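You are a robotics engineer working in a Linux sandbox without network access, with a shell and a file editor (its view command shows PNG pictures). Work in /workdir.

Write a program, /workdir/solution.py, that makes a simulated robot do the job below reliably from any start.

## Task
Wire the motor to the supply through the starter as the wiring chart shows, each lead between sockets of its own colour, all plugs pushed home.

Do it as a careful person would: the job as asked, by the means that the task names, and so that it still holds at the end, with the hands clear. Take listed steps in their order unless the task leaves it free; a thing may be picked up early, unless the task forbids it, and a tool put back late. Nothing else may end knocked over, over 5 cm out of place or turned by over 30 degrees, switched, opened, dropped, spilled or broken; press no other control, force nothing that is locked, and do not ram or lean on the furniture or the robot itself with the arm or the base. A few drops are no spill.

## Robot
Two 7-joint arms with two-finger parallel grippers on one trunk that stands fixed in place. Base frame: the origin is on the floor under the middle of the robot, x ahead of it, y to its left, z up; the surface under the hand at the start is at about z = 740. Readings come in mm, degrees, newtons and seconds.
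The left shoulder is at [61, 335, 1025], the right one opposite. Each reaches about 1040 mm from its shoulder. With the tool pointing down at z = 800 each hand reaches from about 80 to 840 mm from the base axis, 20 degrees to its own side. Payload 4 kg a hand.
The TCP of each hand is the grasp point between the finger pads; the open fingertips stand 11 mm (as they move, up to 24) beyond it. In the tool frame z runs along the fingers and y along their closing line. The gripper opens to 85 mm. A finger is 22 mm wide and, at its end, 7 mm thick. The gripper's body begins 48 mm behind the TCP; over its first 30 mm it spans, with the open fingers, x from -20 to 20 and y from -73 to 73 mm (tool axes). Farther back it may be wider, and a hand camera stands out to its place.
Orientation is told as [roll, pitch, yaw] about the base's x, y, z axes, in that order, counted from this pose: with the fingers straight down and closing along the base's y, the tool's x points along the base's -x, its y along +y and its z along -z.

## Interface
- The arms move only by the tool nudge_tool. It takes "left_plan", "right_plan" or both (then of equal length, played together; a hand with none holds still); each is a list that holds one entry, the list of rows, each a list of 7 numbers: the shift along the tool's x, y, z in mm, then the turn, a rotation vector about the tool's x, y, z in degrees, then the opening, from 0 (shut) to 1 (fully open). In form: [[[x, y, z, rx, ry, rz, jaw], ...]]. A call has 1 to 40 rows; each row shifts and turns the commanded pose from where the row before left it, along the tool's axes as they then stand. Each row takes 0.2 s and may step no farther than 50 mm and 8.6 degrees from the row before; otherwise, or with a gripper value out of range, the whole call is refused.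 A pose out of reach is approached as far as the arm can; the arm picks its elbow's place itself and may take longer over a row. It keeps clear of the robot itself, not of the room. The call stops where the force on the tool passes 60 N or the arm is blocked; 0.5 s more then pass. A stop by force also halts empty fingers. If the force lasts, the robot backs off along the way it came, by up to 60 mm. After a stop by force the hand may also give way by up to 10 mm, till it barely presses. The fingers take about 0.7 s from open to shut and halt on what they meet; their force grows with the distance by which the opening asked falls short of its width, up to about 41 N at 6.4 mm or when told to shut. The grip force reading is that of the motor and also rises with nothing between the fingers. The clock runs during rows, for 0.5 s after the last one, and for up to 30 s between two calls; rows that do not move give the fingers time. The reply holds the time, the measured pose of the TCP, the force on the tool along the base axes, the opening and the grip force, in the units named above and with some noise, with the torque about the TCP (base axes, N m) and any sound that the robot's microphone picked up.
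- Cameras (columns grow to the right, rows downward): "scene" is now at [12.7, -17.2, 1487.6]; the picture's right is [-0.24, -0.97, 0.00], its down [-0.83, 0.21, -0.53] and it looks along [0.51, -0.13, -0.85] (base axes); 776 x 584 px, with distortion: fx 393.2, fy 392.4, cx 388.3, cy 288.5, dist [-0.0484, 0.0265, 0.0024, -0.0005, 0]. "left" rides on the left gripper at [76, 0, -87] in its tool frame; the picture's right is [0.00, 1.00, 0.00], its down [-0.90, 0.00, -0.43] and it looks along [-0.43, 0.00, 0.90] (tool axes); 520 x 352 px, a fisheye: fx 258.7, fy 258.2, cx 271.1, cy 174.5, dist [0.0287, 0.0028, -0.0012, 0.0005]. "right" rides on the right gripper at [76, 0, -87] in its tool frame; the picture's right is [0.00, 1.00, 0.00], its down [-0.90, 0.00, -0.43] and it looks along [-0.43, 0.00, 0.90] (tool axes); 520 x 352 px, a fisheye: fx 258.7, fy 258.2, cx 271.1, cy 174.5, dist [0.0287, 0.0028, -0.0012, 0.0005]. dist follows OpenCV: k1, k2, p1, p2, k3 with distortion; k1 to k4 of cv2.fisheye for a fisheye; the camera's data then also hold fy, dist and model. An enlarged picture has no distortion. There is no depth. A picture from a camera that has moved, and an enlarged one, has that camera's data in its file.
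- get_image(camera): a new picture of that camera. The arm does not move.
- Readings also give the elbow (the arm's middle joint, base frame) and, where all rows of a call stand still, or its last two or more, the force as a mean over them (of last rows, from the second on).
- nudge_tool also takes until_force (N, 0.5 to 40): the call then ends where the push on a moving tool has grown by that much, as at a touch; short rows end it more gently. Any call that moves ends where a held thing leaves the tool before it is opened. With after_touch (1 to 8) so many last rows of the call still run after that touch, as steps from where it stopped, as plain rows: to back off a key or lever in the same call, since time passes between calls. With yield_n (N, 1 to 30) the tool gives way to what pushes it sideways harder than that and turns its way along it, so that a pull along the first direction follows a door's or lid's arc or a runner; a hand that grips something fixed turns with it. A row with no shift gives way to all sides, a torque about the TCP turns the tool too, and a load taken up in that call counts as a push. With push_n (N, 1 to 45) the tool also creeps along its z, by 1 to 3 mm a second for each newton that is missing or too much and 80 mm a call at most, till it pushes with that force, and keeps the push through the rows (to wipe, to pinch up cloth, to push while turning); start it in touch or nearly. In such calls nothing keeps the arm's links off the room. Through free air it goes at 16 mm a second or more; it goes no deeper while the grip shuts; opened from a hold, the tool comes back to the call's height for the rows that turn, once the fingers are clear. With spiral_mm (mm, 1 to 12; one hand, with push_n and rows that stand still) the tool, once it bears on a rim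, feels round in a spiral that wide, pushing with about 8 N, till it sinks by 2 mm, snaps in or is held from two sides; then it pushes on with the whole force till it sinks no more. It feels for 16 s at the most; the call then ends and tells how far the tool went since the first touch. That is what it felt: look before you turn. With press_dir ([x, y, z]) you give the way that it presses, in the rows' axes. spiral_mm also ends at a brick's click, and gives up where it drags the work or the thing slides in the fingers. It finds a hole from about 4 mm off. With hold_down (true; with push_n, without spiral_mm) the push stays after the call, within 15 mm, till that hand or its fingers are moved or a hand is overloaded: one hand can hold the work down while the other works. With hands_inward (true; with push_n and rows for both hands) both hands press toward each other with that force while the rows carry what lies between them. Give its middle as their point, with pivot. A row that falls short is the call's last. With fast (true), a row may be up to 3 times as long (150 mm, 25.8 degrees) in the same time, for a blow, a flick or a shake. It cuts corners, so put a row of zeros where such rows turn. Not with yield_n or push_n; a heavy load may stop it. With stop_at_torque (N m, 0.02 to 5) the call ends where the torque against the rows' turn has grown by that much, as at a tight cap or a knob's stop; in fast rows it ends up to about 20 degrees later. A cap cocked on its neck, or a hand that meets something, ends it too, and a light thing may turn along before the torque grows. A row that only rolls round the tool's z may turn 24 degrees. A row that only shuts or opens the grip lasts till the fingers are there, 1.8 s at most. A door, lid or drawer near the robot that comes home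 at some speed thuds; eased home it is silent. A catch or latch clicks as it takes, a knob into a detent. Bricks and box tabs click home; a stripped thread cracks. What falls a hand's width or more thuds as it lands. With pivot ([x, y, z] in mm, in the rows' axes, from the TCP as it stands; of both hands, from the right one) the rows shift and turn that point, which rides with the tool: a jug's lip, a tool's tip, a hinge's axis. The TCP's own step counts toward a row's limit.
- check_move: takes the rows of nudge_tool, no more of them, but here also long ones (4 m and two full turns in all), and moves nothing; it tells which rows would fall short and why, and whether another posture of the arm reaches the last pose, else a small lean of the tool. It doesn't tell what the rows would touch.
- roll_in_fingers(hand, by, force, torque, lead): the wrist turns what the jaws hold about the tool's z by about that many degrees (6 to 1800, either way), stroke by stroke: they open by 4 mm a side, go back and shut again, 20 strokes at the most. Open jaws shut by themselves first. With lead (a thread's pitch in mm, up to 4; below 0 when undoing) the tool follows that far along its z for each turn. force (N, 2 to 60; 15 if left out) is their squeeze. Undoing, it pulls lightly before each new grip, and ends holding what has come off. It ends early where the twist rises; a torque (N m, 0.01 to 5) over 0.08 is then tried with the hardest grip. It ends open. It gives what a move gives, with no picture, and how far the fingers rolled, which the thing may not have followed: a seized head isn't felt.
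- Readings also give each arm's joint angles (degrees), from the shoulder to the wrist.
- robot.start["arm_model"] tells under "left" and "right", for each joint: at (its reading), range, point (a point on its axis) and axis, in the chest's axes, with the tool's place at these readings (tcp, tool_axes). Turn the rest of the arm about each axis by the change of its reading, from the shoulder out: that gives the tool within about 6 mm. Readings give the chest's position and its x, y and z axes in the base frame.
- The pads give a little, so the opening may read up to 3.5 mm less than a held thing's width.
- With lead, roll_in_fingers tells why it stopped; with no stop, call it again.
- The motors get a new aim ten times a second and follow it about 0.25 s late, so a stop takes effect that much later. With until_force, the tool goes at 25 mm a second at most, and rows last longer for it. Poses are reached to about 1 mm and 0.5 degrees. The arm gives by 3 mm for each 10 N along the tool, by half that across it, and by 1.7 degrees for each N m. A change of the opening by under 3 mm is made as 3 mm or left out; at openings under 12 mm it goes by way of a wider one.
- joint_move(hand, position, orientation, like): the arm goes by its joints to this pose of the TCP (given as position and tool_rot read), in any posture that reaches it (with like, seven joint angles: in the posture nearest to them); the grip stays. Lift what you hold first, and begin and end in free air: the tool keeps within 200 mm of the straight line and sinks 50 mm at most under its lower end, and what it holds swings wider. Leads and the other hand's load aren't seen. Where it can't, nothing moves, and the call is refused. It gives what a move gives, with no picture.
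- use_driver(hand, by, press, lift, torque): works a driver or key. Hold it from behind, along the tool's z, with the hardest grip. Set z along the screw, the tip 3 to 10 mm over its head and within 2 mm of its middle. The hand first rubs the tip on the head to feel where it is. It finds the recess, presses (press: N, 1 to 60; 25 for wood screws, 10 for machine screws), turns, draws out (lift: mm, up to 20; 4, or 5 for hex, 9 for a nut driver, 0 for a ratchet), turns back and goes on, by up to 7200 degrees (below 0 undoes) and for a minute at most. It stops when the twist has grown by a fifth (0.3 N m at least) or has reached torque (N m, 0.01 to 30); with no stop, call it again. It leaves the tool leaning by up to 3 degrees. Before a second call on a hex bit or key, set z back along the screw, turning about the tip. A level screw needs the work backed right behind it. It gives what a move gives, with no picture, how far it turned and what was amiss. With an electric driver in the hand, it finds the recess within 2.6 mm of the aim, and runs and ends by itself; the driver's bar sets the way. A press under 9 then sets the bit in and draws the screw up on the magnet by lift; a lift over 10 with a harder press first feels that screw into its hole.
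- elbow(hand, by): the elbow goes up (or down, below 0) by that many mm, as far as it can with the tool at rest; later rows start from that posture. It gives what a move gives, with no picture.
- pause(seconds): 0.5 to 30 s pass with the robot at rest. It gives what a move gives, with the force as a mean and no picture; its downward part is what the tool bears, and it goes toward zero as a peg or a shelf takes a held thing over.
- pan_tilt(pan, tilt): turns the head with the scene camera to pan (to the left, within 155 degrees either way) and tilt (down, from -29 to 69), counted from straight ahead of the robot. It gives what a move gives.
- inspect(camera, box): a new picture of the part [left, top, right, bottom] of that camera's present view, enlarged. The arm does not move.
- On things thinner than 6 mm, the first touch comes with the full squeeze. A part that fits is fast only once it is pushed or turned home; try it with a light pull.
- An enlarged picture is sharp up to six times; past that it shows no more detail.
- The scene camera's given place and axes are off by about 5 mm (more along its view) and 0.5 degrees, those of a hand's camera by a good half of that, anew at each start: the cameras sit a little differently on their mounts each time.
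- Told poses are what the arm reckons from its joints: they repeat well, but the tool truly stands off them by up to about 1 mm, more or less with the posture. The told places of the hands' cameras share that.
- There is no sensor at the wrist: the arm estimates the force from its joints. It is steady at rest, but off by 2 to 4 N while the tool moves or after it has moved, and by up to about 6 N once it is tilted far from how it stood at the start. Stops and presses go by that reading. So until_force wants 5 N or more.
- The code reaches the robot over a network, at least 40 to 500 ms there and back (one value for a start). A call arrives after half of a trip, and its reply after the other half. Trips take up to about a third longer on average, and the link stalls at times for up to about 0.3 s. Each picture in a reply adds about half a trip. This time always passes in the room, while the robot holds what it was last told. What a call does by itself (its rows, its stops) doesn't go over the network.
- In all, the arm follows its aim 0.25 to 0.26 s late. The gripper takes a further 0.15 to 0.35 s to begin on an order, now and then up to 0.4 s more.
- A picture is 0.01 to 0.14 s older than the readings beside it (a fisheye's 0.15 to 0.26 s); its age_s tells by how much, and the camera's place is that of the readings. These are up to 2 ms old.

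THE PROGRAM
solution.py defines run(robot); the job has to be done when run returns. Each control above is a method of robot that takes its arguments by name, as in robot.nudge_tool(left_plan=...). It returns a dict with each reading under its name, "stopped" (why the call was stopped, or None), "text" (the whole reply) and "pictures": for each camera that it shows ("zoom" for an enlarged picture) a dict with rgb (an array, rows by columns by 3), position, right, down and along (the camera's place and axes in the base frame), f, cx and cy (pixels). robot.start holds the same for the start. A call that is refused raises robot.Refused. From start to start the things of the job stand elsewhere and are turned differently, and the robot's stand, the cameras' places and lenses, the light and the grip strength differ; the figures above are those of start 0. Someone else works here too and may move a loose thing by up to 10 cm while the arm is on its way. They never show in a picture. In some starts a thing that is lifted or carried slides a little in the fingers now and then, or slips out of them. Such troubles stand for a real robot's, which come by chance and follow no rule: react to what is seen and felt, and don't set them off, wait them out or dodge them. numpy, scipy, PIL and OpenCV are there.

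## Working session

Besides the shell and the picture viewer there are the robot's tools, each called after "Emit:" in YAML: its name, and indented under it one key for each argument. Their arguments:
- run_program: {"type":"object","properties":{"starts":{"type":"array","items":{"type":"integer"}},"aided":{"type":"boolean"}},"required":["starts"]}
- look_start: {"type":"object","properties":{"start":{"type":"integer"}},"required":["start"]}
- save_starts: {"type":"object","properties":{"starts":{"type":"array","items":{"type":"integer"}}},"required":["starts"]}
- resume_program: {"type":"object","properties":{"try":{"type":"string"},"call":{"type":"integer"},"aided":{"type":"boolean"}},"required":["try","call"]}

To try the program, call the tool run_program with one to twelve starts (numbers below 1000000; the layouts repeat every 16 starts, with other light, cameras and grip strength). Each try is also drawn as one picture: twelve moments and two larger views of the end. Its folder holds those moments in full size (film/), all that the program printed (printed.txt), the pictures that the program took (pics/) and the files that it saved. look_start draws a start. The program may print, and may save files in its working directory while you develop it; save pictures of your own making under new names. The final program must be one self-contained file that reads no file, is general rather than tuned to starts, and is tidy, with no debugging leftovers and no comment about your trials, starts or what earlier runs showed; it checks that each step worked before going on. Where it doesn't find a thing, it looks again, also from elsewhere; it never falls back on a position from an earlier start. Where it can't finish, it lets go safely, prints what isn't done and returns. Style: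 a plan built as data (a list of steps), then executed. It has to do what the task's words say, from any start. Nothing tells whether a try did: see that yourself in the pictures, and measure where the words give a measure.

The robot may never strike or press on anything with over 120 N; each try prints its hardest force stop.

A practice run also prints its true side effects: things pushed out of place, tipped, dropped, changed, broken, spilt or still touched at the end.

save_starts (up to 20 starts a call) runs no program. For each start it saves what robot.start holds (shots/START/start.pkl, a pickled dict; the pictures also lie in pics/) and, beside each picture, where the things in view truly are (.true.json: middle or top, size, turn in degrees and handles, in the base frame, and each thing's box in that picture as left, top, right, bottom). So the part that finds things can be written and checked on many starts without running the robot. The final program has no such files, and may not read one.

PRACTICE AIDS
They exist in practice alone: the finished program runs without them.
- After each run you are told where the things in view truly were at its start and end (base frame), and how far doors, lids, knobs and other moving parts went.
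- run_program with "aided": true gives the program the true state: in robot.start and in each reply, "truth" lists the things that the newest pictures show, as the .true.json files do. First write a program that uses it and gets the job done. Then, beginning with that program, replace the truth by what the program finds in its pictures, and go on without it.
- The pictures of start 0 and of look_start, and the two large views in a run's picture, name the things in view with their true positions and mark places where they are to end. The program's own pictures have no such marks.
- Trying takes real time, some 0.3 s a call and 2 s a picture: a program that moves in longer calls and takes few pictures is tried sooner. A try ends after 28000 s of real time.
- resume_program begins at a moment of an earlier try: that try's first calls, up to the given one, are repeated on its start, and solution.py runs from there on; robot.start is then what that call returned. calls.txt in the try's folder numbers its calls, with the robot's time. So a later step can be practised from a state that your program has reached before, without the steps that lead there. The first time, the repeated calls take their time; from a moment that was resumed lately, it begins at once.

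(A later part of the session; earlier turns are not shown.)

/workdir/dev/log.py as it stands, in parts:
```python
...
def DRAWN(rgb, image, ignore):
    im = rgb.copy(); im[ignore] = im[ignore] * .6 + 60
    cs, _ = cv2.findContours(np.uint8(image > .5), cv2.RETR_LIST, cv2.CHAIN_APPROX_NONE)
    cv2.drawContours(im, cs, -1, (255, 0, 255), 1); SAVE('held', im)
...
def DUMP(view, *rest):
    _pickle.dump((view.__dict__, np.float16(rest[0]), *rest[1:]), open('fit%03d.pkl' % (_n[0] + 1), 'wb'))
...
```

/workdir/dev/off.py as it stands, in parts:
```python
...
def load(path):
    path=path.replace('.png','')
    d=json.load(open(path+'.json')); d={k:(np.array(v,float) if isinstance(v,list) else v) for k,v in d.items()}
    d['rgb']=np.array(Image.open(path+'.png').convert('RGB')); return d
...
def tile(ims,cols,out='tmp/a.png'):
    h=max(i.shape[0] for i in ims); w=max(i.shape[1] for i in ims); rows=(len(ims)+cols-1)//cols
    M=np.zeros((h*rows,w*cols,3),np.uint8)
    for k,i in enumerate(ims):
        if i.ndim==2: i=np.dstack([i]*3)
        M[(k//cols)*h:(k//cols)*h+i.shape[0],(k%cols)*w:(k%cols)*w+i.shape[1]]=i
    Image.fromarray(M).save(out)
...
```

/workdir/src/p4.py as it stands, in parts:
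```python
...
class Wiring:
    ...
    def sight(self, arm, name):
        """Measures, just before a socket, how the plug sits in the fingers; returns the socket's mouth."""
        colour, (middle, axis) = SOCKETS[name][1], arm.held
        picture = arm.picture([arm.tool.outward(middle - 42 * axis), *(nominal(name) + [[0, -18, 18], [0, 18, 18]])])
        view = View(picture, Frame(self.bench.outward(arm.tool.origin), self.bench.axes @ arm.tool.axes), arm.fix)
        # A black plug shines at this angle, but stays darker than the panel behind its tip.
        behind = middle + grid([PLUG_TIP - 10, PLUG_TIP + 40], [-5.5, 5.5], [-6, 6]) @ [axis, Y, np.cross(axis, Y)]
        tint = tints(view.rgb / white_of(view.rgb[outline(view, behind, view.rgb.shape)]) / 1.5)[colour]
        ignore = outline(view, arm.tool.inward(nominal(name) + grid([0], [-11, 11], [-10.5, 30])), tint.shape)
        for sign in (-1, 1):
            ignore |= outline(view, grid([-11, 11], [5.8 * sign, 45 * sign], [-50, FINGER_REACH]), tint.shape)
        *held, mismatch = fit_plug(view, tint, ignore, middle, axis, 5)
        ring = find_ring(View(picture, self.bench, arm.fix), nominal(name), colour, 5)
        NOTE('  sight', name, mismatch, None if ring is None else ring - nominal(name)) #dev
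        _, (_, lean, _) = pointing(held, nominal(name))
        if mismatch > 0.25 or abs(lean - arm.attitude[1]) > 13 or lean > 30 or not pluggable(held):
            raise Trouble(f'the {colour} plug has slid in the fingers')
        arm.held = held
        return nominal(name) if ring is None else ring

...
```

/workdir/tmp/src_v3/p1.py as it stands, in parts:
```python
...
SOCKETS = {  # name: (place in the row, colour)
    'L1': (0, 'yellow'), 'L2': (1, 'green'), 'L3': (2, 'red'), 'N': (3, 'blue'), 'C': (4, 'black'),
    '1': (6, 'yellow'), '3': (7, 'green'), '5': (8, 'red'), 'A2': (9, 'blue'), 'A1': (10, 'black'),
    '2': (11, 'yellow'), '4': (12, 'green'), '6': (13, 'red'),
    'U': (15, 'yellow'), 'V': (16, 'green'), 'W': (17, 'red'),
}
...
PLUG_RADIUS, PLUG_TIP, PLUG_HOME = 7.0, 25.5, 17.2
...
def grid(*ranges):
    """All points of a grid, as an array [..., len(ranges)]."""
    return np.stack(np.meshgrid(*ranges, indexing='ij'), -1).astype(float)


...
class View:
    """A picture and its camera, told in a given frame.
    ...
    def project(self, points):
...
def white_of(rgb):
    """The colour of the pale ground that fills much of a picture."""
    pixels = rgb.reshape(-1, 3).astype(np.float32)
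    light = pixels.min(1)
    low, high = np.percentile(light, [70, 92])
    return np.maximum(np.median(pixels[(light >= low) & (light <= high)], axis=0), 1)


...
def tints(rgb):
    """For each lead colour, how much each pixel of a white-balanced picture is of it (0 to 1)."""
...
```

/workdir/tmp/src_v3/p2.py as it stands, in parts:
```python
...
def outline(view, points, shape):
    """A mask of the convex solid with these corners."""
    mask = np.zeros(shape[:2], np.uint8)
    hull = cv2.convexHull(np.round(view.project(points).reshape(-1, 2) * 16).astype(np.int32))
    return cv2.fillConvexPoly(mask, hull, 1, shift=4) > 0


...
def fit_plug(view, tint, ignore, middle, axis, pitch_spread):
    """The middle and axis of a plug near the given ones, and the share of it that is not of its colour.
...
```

View /workdir/tmp/a.png

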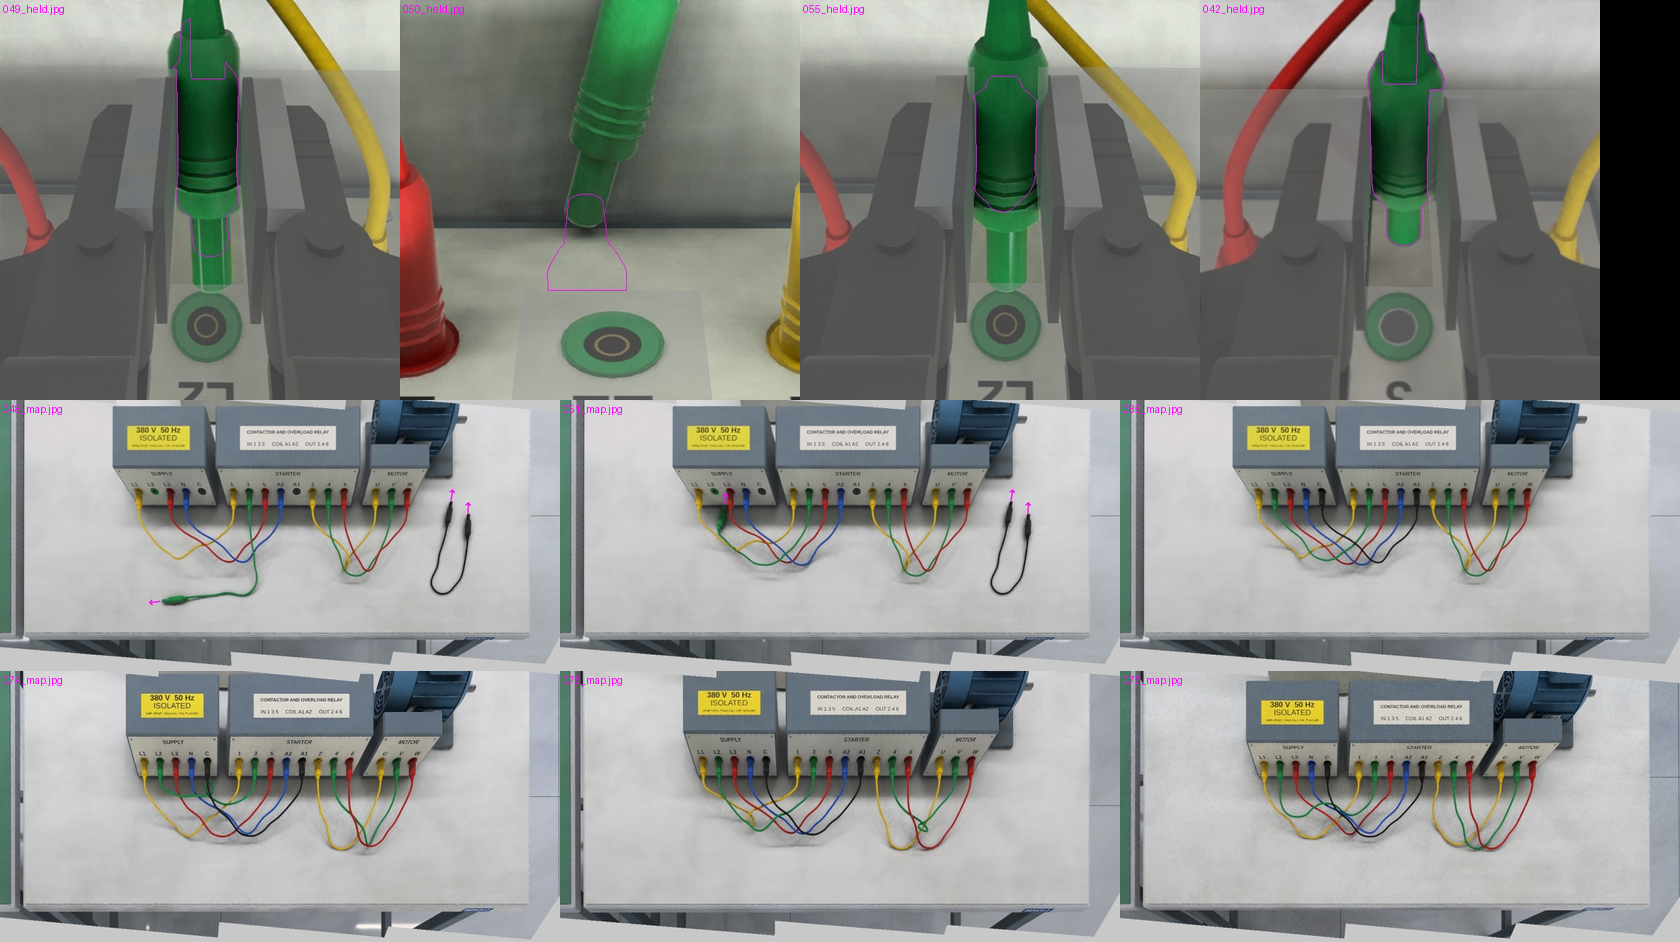

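```bash
cd /workdir && cat > dev/refit.py <<'EOF'
exec(open('dev/off.py').read())
import re,os
out=[]
NOTE=lambda *a: out.append(a[1]); DUMP=DRAWN=lambda *a:None
for d in sys.argv[1:]:
    L=open(d+'/log.txt').read().split('\n')
    for i,l in enumerate(L):
        if l.startswith('  sight'):
            name,mm=l.split()[1],float(l.split()[2]); n=int(L[i-1].split()[1]); col=SOCKETS[name][1]
            if col=='black' or (mm<0.07 and i%9): continue
            vd,tint,ignore,middle,axis,ps=pickle.load(open(f'{d}/fit{n:03d}.pkl','rb')); view=View.__new__(View); view.__dict__=vd
            behind = middle + grid([PLUG_TIP - 10, PLUG_TIP + 40], [-5.5, 5.5], [-6, 6]) @ [axis, Y, np.cross(axis, Y)]
            rgb=view.rgb / white_of(view.rgb[outline(view, behind, view.rgb.shape)]) / 1.5
            t=np.maximum(tints(rgb)[col],np.clip((0.11-rgb.max(-1))/0.05,0,1)).astype(np.float32)
            r=fit_plug(view,t,ignore,middle,axis,ps)
            print(d[5:],n,name,L[i-2][5:],mm,'->',out[-1],round(r[2],2),flush=True)
EOF
(python3 dev/refit.py runs/045_start* runs/036_start* > tmp/r1.txt &); python3 dev/refit.py runs/044_start* > tmp/r2.txt; sleep 15; cat tmp/r1.txt tmp/r2.txt | tr -s ' '
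```

```text
045_start204 4 U [ 0.4 1. -0.6 0.3] 0.01 -> [ 0.4 1. -0.6 0.3] 0.01
045_start204 10 V [-1.2 0.9 2. 0.4] 0.09 -> [-1.2 0.9 2. 0.4] 0.08
045_start204 13 4 [-1.5 0.4 0.3 0.5] 0.09 -> [-1.5 0.4 0.3 0.5] 0.09
045_start204 17 6 [-0.8 1.1 -0.1 0.3] 0.02 -> [-0.8 1.1 -0.1 0.3] 0.02
045_start204 43 3 [-0.8 0.4 4.1 -0. ] 0.11 -> [-0.8 0.4 4.1 -0. ] 0.11
045_start204 46 L2 [-1.5 0.5 -0. 0.3] 0.09 -> [-1.5 0.5 -0. 0.3] 0.08
045_start208 4 U [-0.5 0.5 -0.7 0.2] 0.01 -> [-0.5 0.5 -0.7 0.2] 0.01
045_start208 10 V [-1.5 0.4 -0.5 0. ] 0.07 -> [-1.5 0.4 -0.5 0. ] 0.07
045_start208 13 4 [-0.5 0.5 0.1 0.4] 0.07 -> [-0.5 0.5 0.1 0.4] 0.07
045_start208 48 3 [-0.6 0.6 -0.5 0.2] 0.03 -> [-0.6 0.6 -0.5 0.2] 0.03
045_start220 20 W [-1.6 0.9 -0.2 0.4] 0.02 -> [-1.6 0.9 -0.2 0.4] 0.02
045_start220 49 L2 [ 1.3 -0.2 -2.1 2.2] 0.2 -> [ 1.3 -0.2 -2.1 2.2] 0.2
045_start220 55 L2 [-0.1 -0.6 20.4 -0.2] 0.23 -> [-0.1 -0.6 20.4 -0.2] 0.23
045_start295 4 2 [-0.9 0.5 0. 0.4] 0.01 -> [-0.9 0.5 0. 0.4] 0.01
045_start295 10 4 [-2.8 0.7 0.9 0.4] 0.08 -> [-2.8 0.7 0.9 0.4] 0.08
045_start295 13 V [-1.3 0.4 -0.2 0. ] 0.07 -> [-1.3 0.4 -0.2 0. ] 0.07
045_start295 33 5 [-1.1 0.4 0.8 -0.1] 0.02 -> [-1.1 0.4 0.8 -0.1] 0.02
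045_start295 42 3 [-3. 1.1 0.4 0.1] 0.07 -> [-3. 1.1 0.4 0.1] 0.07
045_start295 44 3 [-1.2 0.6 0.4 0.1] 0.06 -> [-1.2 0.6 0.4 0.1] 0.06
045_start295 47 L2 [-1.1 0.7 0.5 0.6] 0.07 -> [-1.1 0.7 0.5 0.6] 0.07
045_start72 4 U [-0.2 0.5 -0.6 0.2] 0.01 -> [-0.2 0.5 -0.6 0.2] 0.01
045_start94 4 2 [ 0.3 1. -0.1 -0.2] 0.01 -> [ 0.3 1. -0.1 -0.2] 0.01
045_start94 19 W [ 0.4 1. -0.8 -0.8] 0.01 -> [ 0.4 1. -0.8 -0.8] 0.01
045_start94 28 L1 [-1.4 1.6 0.1 -0. ] 0.02 -> [-1.4 1.6 0.1 -0. ] 0.02
045_start94 44 3 [-0.6 1.4 0.2 -0.2] 0.06 -> [-0.6 1.4 0.2 -0.2] 0.06
036_start110 14 V [-0.3 1. -0.6 -0.1] 0.05 -> [-0.3 1. -0.6 -0.1] 0.05
036_start110 32 L1 [-2. 1.2 -0.1 -0. ] 0.01 -> [-2. 1.2 -0.1 -0. ] 0.01
036_start110 50 3 [ 1.2 1.2 0. -0. ] 0.04 -> [ 1.2 1.2 0. -0. ] 0.04
036_start126 10 4 [-2.6 0.8 -5.9 -0.1] 0.08 -> [-2.6 0.8 -5.9 -0.1] 0.08
036_start126 12 4 [-0.7 0.7 0.8 0.2] 0.1 -> [-0.7 0.7 0.8 0.2] 0.1
036_start126 15 V [ 0.9 0.7 -7.9 0.1] 0.08 -> [ 0.9 0.7 -7.9 0.1] 0.08
036_start126 18 6 [-1.1 0.7 0.1 0.2] 0.02 -> [-1.1 0.7 0.1 0.2] 0.02
036_start126 34 5 [-0.3 0.9 -0.3 0.2] 0.02 -> [-0.3 0.9 -0.3 0.2] 0.02
036_start126 46 L2 [-1.7 0.6 -0.3 0.2] 0.09 -> [-1.7 0.6 -0.3 0.2] 0.09
036_start126 49 3 [-0.4 0.7 -0. 0.2] 0.07 -> [-0.4 0.7 -0. 0.2] 0.07
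036_start46 13 V [-0.6 0.8 -0.3 0.3] 0.08 -> [-0.6 0.8 -0.3 0.3] 0.08
036_start46 23 1 [-2.6 0.8 0.1 1.2] 0.02 -> [-2.6 0.8 0.1 1.2] 0.02
036_start46 35 N [-2. 0.7 0.2 0. ] 0.01 -> [-2. 0.7 0.2 0. ] 0.01
036_start46 41 L2 [-0.9 0.5 -0.1 -0. ] 0.07 -> [-0.9 0.5 -0.1 -0. ] 0.07
036_start62 10 4 [-3.3 1.1 -5.4 0.1] 0.06 -> [-3.3 1.1 -5.4 0.1] 0.06
036_start62 12 4 [-1.4 0.8 0.1 0.1] 0.08 -> [-1.4 0.8 0.1 0.1] 0.08
036_start62 15 V [-1.9 1.1 0.5 0.3] 0.09 -> [-1.9 1.1 0.5 0.3] 0.09
036_start62 29 L1 [ 0.1 0.4 -0.3 -0.1] 0.01 -> [ 0.1 0.4 -0.3 -0.1] 0.01
036_start62 44 A2 [-1.7 1. -0.5 -0.2] 0.02 -> [-1.7 1. -0.5 -0.2] 0.02
036_start72 12 4 [-1. 0.7 0.7 0. ] 0.09 -> [-1. 0.7 0.7 0. ] 0.09
036_start72 32 L3 [0.2 0.8 3.4 0.2] 0.01 -> [0.2 0.8 3.4 0.2] 0.01
036_start78 10 4 [-2.7 0.2 -5.5 0. ] 0.06 -> [-2.7 0.2 -5.5 0. ] 0.06
036_start78 12 4 [-0.6 0.5 0.7 0.2] 0.07 -> [-0.6 0.5 0.7 0.2] 0.07
036_start78 15 V [ 2.8 0.6 -4.3 0. ] 0.07 -> [ 2.8 0.6 -4.3 0. ] 0.07
036_start78 22 W [-0.8 0.4 0.2 0. ] 0.02 -> [-0.8 0.4 0.2 0. ] 0.02
036_start78 32 L3 [-1.2 0.7 -0.5 0.4] 0.02 -> [-1.2 0.7 -0.5 0.4] 0.02
036_start78 44 L2 [-0.4 0.6 0.4 0.1] 0.07 -> [-0.4 0.6 0.4 0.1] 0.07
036_start78 47 3 [-1.7 0.6 1.2 -0.5] 0.07 -> [-1.7 0.6 1.2 -0.5] 0.07
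036_start88 11 4 [-3.5 0.1 0.4 -0.2] 0.15 -> [-3.5 0.1 0.4 -0.2] 0.15
036_start88 13 V [-0.8 0.2 -0. 0.2] 0.1 -> [-0.8 0.2 -0. 0.2] 0.1
036_start88 16 4 [-2.4 0.4 0.8 0.2] 0.1 -> [-2.4 0.4 0.8 0.2] 0.1
036_start88 23 W [-2.3 0.2 0.7 0.3] 0.03 -> [-2.3 0.2 0.7 0.3] 0.03
036_start88 45 L2 [ 2.1 0.8 -0.3 -0.2] 0.15 -> [ 2.1 0.8 -0.3 -0.2] 0.15
036_start88 48 3 [-0.5 -0.1 0.6 -0.2] 0.09 -> [-0.5 -0.1 0.6 -0.2] 0.09
036_start94 43 A2 [-1. 0.6 -1.4 -0.4] 0.01 -> [-1. 0.6 -1.4 -0.4] 0.01
044_start139 7 2 [ 0.6 0.6 -0.5 -0.4] 0.02 -> [ 0.6 0.6 -0.5 -0.4] 0.02
044_start139 10 4 [-1.3 0.6 -0.2 -0.2] 0.16 -> [-1.3 0.6 -0.2 -0.2] 0.16
044_start139 13 V [-0.8 0.7 0.7 0.1] 0.12 -> [-0.8 0.7 0.7 0.1] 0.12
044_start139 23 1 [-1. 0.3 -0.2 0.2] 0.01 -> [-1. 0.3 -0.2 0.2] 0.01
044_start139 35 N [-0.3 0.6 -2.1 0.2] 0.02 -> [-0.3 0.6 -2.1 0.2] 0.02
044_start139 41 L2 [-0.6 0.6 -0.8 0.3] 0.09 -> [-0.6 0.6 -0.8 0.3] 0.09
044_start139 44 3 [-0.7 0.4 0.9 -0.3] 0.11 -> [-0.7 0.4 0.9 -0.3] 0.11
044_start204 10 V [0.3 0.7 1.8 0.4] 0.09 -> [0.4 0.7 1.8 0.3] 0.09
044_start204 13 4 [-0.4 0.8 0.1 0.3] 0.1 -> [-0.4 0.8 0.1 0.3] 0.1
044_start204 43 3 [-1. 0.5 4. 0.3] 0.13 -> [-1. 0.5 4. 0.3] 0.13
044_start204 46 L2 [-1.4 0.3 -0.2 0.4] 0.08 -> [-1.4 0.3 -0.2 0.4] 0.08
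044_start208 10 V [-0.9 0.6 -0.4 -0. ] 0.07 -> [-0.9 0.6 -0.4 -0. ] 0.07
044_start208 13 4 [-1.7 0.8 0.1 0.3] 0.08 -> [-1.7 0.8 0.1 0.3] 0.08
044_start208 39 L3 [-7.4 0.2 16.3 0.1] 0.07 -> [-7.4 0.2 16.3 0.1] 0.07
044_start220 17 6 [-2.3 0.6 -0.1 0.1] 0.01 -> [-2.3 0.6 -0.1 0.1] 0.01
044_start220 43 3 [ 0. 0.4 4.1 -0.1] 0.05 -> [ 0. 0.4 4.1 -0.1] 0.05
044_start229 10 V [-1.1 0.4 -0.3 0.3] 0.07 -> [-1.1 0.4 -0.3 0.3] 0.07
044_start229 13 4 [-1. 0.5 0.2 0.2] 0.07 -> [-1. 0.5 0.2 0.2] 0.06
044_start237 9 4 [-2. 1.1 0. 0.2] 0.09 -> [-2. 1.1 0. 0.2] 0.09
044_start237 12 V [-1.9 1.3 0.2 -0.2] 0.14 -> [-1.9 1.3 0.2 -0.2] 0.14
044_start237 16 6 [-1.2 1.3 -0.7 -0.2] 0.02 -> [-1.2 1.3 -0.7 -0.2] 0.02
044_start237 26 L1 [-2.4 -0.1 -0.8 -0.1] 0.02 -> [-2.4 -0.1 -0.8 -0.1] 0.02
044_start237 41 3 [-0.6 -0.3 0.1 0.1] 0.09 -> [-0.6 -0.3 0.1 0.1] 0.09
044_start237 44 L2 [-3.9 0. -0.1 0.3] 0.1 -> [-3.9 0. -0.1 0.3] 0.1
044_start251 10 4 [-2.3 0.7 0.1 0.1] 0.06 -> [-2.3 0.7 0.1 0.1] 0.06
044_start251 23 1 [ 0.5 0.8 -0.9 0. ] 0.01 -> [ 0.5 0.8 -0.9 0. ] 0.01
044_start251 29 L3 [-1. 0.6 4.4 -0.2] 0.02 -> [-1. 0.6 4.4 -0.2] 0.02
044_start251 32 5 [-1.2 0.5 0.3 -0.4] 0.01 -> [-1.2 0.5 0.3 -0.4] 0.01
044_start264 11 4 [-4.8 -0.4 -2. -1.6] 0.18 -> [-4.8 -0.4 -2. -1.6] 0.18
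044_start264 15 V [-1. 0.3 0.8 0. ] 0.1 -> [-1. 0.3 0.8 0. ] 0.1
044_start264 26 1 [-0.9 0.3 -4. 0.2] 0.01 -> [-0.9 0.3 -4. 0.2] 0.01
044_start264 44 3 [ 1.6 0.6 -0.1 -0.2] 0.14 -> [ 1.6 0.6 -0.1 -0.2] 0.14
044_start264 47 L2 [-0.2 0.5 -0.2 0.3] 0.06 -> [-0.2 0.5 -0.2 0.3] 0.06
044_start281 24 1 [-0.1 0.7 -0.7 0.1] 0.01 -> [-0.1 0.7 -0.7 0.1] 0.01
044_start281 27 L1 [ 0.2 0.3 -0.4 0.3] 0.01 -> [ 0.2 0.3 -0.4 0.3] 0.01
044_start281 42 3 [-0.5 0.3 -0.5 0.1] 0.04 -> [-0.5 0.3 -0.5 0.1] 0.04
044_start287 10 4 [-2.1 0.3 -0.3 0.2] 0.09 -> [-2.1 0.3 -0.3 0.2] 0.09
044_start287 13 V [-1.1 0.1 0.5 -0. ] 0.08 -> [-1.1 0.1 0.5 -0. ] 0.07
044_start287 43 3 [-1.8 0.6 3.4 0.4] 0.08 -> [-1.8 0.6 3.4 0.4] 0.08
044_start287 46 L2 [-0.4 0.6 0.2 0.6] 0.08 -> [-0.4 0.6 0.2 0.6] 0.08
044_start290 37 N [-0.3 0.9 3.1 0.2] 0.01 -> [-0.3 0.9 3.1 0.2] 0.01
044_start295 10 4 [-1.5 0.3 0. 0.3] 0.07 -> [-1.5 0.3 0. 0.3] 0.07
044_start295 13 V [-1.8 0. 1.2 -0.2] 0.08 -> [-1.8 0. 1.2 -0.2] 0.08
044_start295 42 3 [-2.6 0.4 0.6 0. ] 0.07 -> [-2.6 0.4 0.6 0. ] 0.07
044_start295 47 L2 [-0.3 0.7 1.9 1.1] 0.08 -> [-0.3 0.7 1.9 1.1] 0.08
```

```bash
cd /workdir && cat > tmp/g.py <<'EOF'
exec(open('dev/off.py').read())
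ims=[]
for f in ['045_start220/fit049','044_start264/fit011','044_start139/fit010']:
    vd,tint,ignore,middle,axis,ps=pickle.load(open(f'runs/{f}.pkl','rb')); view=View.__new__(View); view.__dict__=vd
    behind = middle + grid([PLUG_TIP - 10, PLUG_TIP + 40], [-5.5, 5.5], [-6, 6]) @ [axis, Y, np.cross(axis, Y)]
    rgb=(view.rgb / white_of(view.rgb[outline(view, behind, view.rgb.shape)]) / 1.5).astype(np.float32)
    hsv=cv2.cvtColor(rgb,cv2.COLOR_RGB2HSV); ch=hsv[...,1]*hsv[...,2]/(hsv[...,2]+.05)
    c=int(view.project(middle)[0]); sl=np.s_[:440,c-90:c+90]
    ims+=[view.rgb[sl],np.uint8(np.float32(tint)*255)[sl],cv2.applyColorMap(np.uint8((ch*400).clip(0,255)),cv2.COLORMAP_JET)[...,::-1][sl]]
    print([(y,int(hsv[y,c-8,0]),round(float(ch[y,c-8]),2)) for y in range(40,420,30)])
tile(ims,9)
EOF
python3 tmp/g.py
```

```text
[(40, 154, 0.57), (70, 154, 0.45), (100, 155, 0.53), (130, 155, 0.6), (160, 157, 0.63), (190, 153, 0.62), (220, 152, 0.57), (250, 146, 0.55), (280, 155, 0.5), (310, 160, 0.32), (340, 247, 0.12), (370, 217, 0.13), (400, 123, 0.12)]
[(40, 146, 0.76), (70, 145, 0.73), (100, 145, 0.77), (130, 144, 0.7), (160, 140, 0.62), (190, 142, 0.52), (220, 139, 0.46), (250, 139, 0.47), (280, 141, 0.55), (310, 142, 0.61), (340, 244, 0.01), (370, 141, 0.64), (400, 351, 0.29)]
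[(40, 145, 0.72), (70, 145, 0.72), (100, 146, 0.73), (130, 145, 0.77), (160, 144, 0.63), (190, 141, 0.46), (220, 142, 0.39), (250, 142, 0.44), (280, 140, 0.38), (310, 143, 0.6), (340, 309, 0.02), (370, 144, 0.55), (400, 246, 0.1)]
```

View /workdir/tmp/a.png

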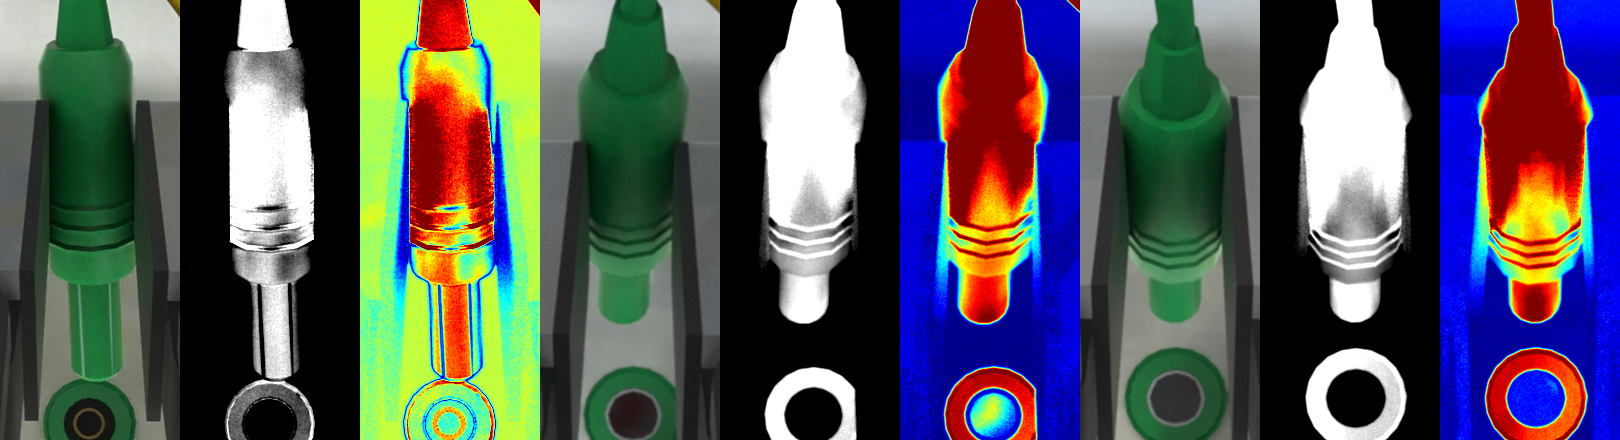

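```bash
cd /workdir && python3 - <<'EOF'
s=open('dev/refit.py').read()
s=s.replace("if col=='black' or (mm<0.07 and i%9): continue","pass")
a=s.index("            rgb=view.rgb"); 
s=s[:a]+'''            rgb=view.rgb/white_of(view.rgb)
            t=tints(rgb/white_of(255*rgb[outline(view, behind, rgb.shape)]).max()*170)[col]
            r=fit_plug(view,t,ignore,middle,axis,ps); old=np.array([float(v) for v in re.findall(r'-?\\d+\\.?\\d*',L[i-2])]); cnt+=1
            if (abs(out[-1]-old)>[.6,.4,1.5,1]).any() or abs(r[2]-mm)>.05: print(d[5:],n,name,old,mm,'->',out[-1],round(r[2],2),flush=True)
print(cnt)
'''
open('dev/refit.py','w').write(s.replace('out=[]','out=[];cnt=0'))
EOF
(python3 dev/refit.py runs/045_start* runs/036_start* > tmp/r1.txt &); python3 dev/refit.py runs/044_start* > tmp/r2.txt; sleep 60; cat tmp/r1.txt tmp/r2.txt | tr -s ' '
```

```text
045_start220 49 L2 [ 1.3 -0.2 -2.1 2.2] 0.2 -> [ 0.6 0.1 -20. 2.5] 0.04
045_start220 55 L2 [-0.1 -0.6 20.4 -0.2] 0.23 -> [ 1.9 0.4 -20. -0.2] 0.02
233
044_start208 39 L3 [-7.4 0.2 16.3 0.1] 0.07 -> [-6.5 -0.1 14.1 -0.3] 0.02
197
```

```bash
cd /workdir && python3 - <<'EOF'
def sub(f,a,b):
    s=open(f).read(); assert s.count(a)==1,(f,a,s.count(a)); open(f,'w').write(s.replace(a,b))
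sub('src/p4.py','''        tint = tints(view.rgb / white_of(view.rgb[outline(view, behind, view.rgb.shape)]) / 1.5)[colour]
''','''        rgb = 255 / white_of(view.rgb) * view.rgb
        tint = tints(rgb / white_of(rgb[outline(view, behind, rgb.shape)]).max() / 1.5)[colour]
''')
EOF
cat src/p*.py | grep -v '#dev' > solution.py; python3 -m py_compile solution.py; awk 'length>120' solution.py; grep -c 'NOTE\|LOG(\|SHOW\|DUMP\|DRAWN' solution.py; wc -l solution.py; cp solution.py tmp/final_v4.py; python3 -m pyflakes solution.py 2>&1 | head; rm -rf runs/036_start*/pics runs/038_start*/pics
```

```text
0
1286 solution.py
python3.13: No module named pyflakes
```

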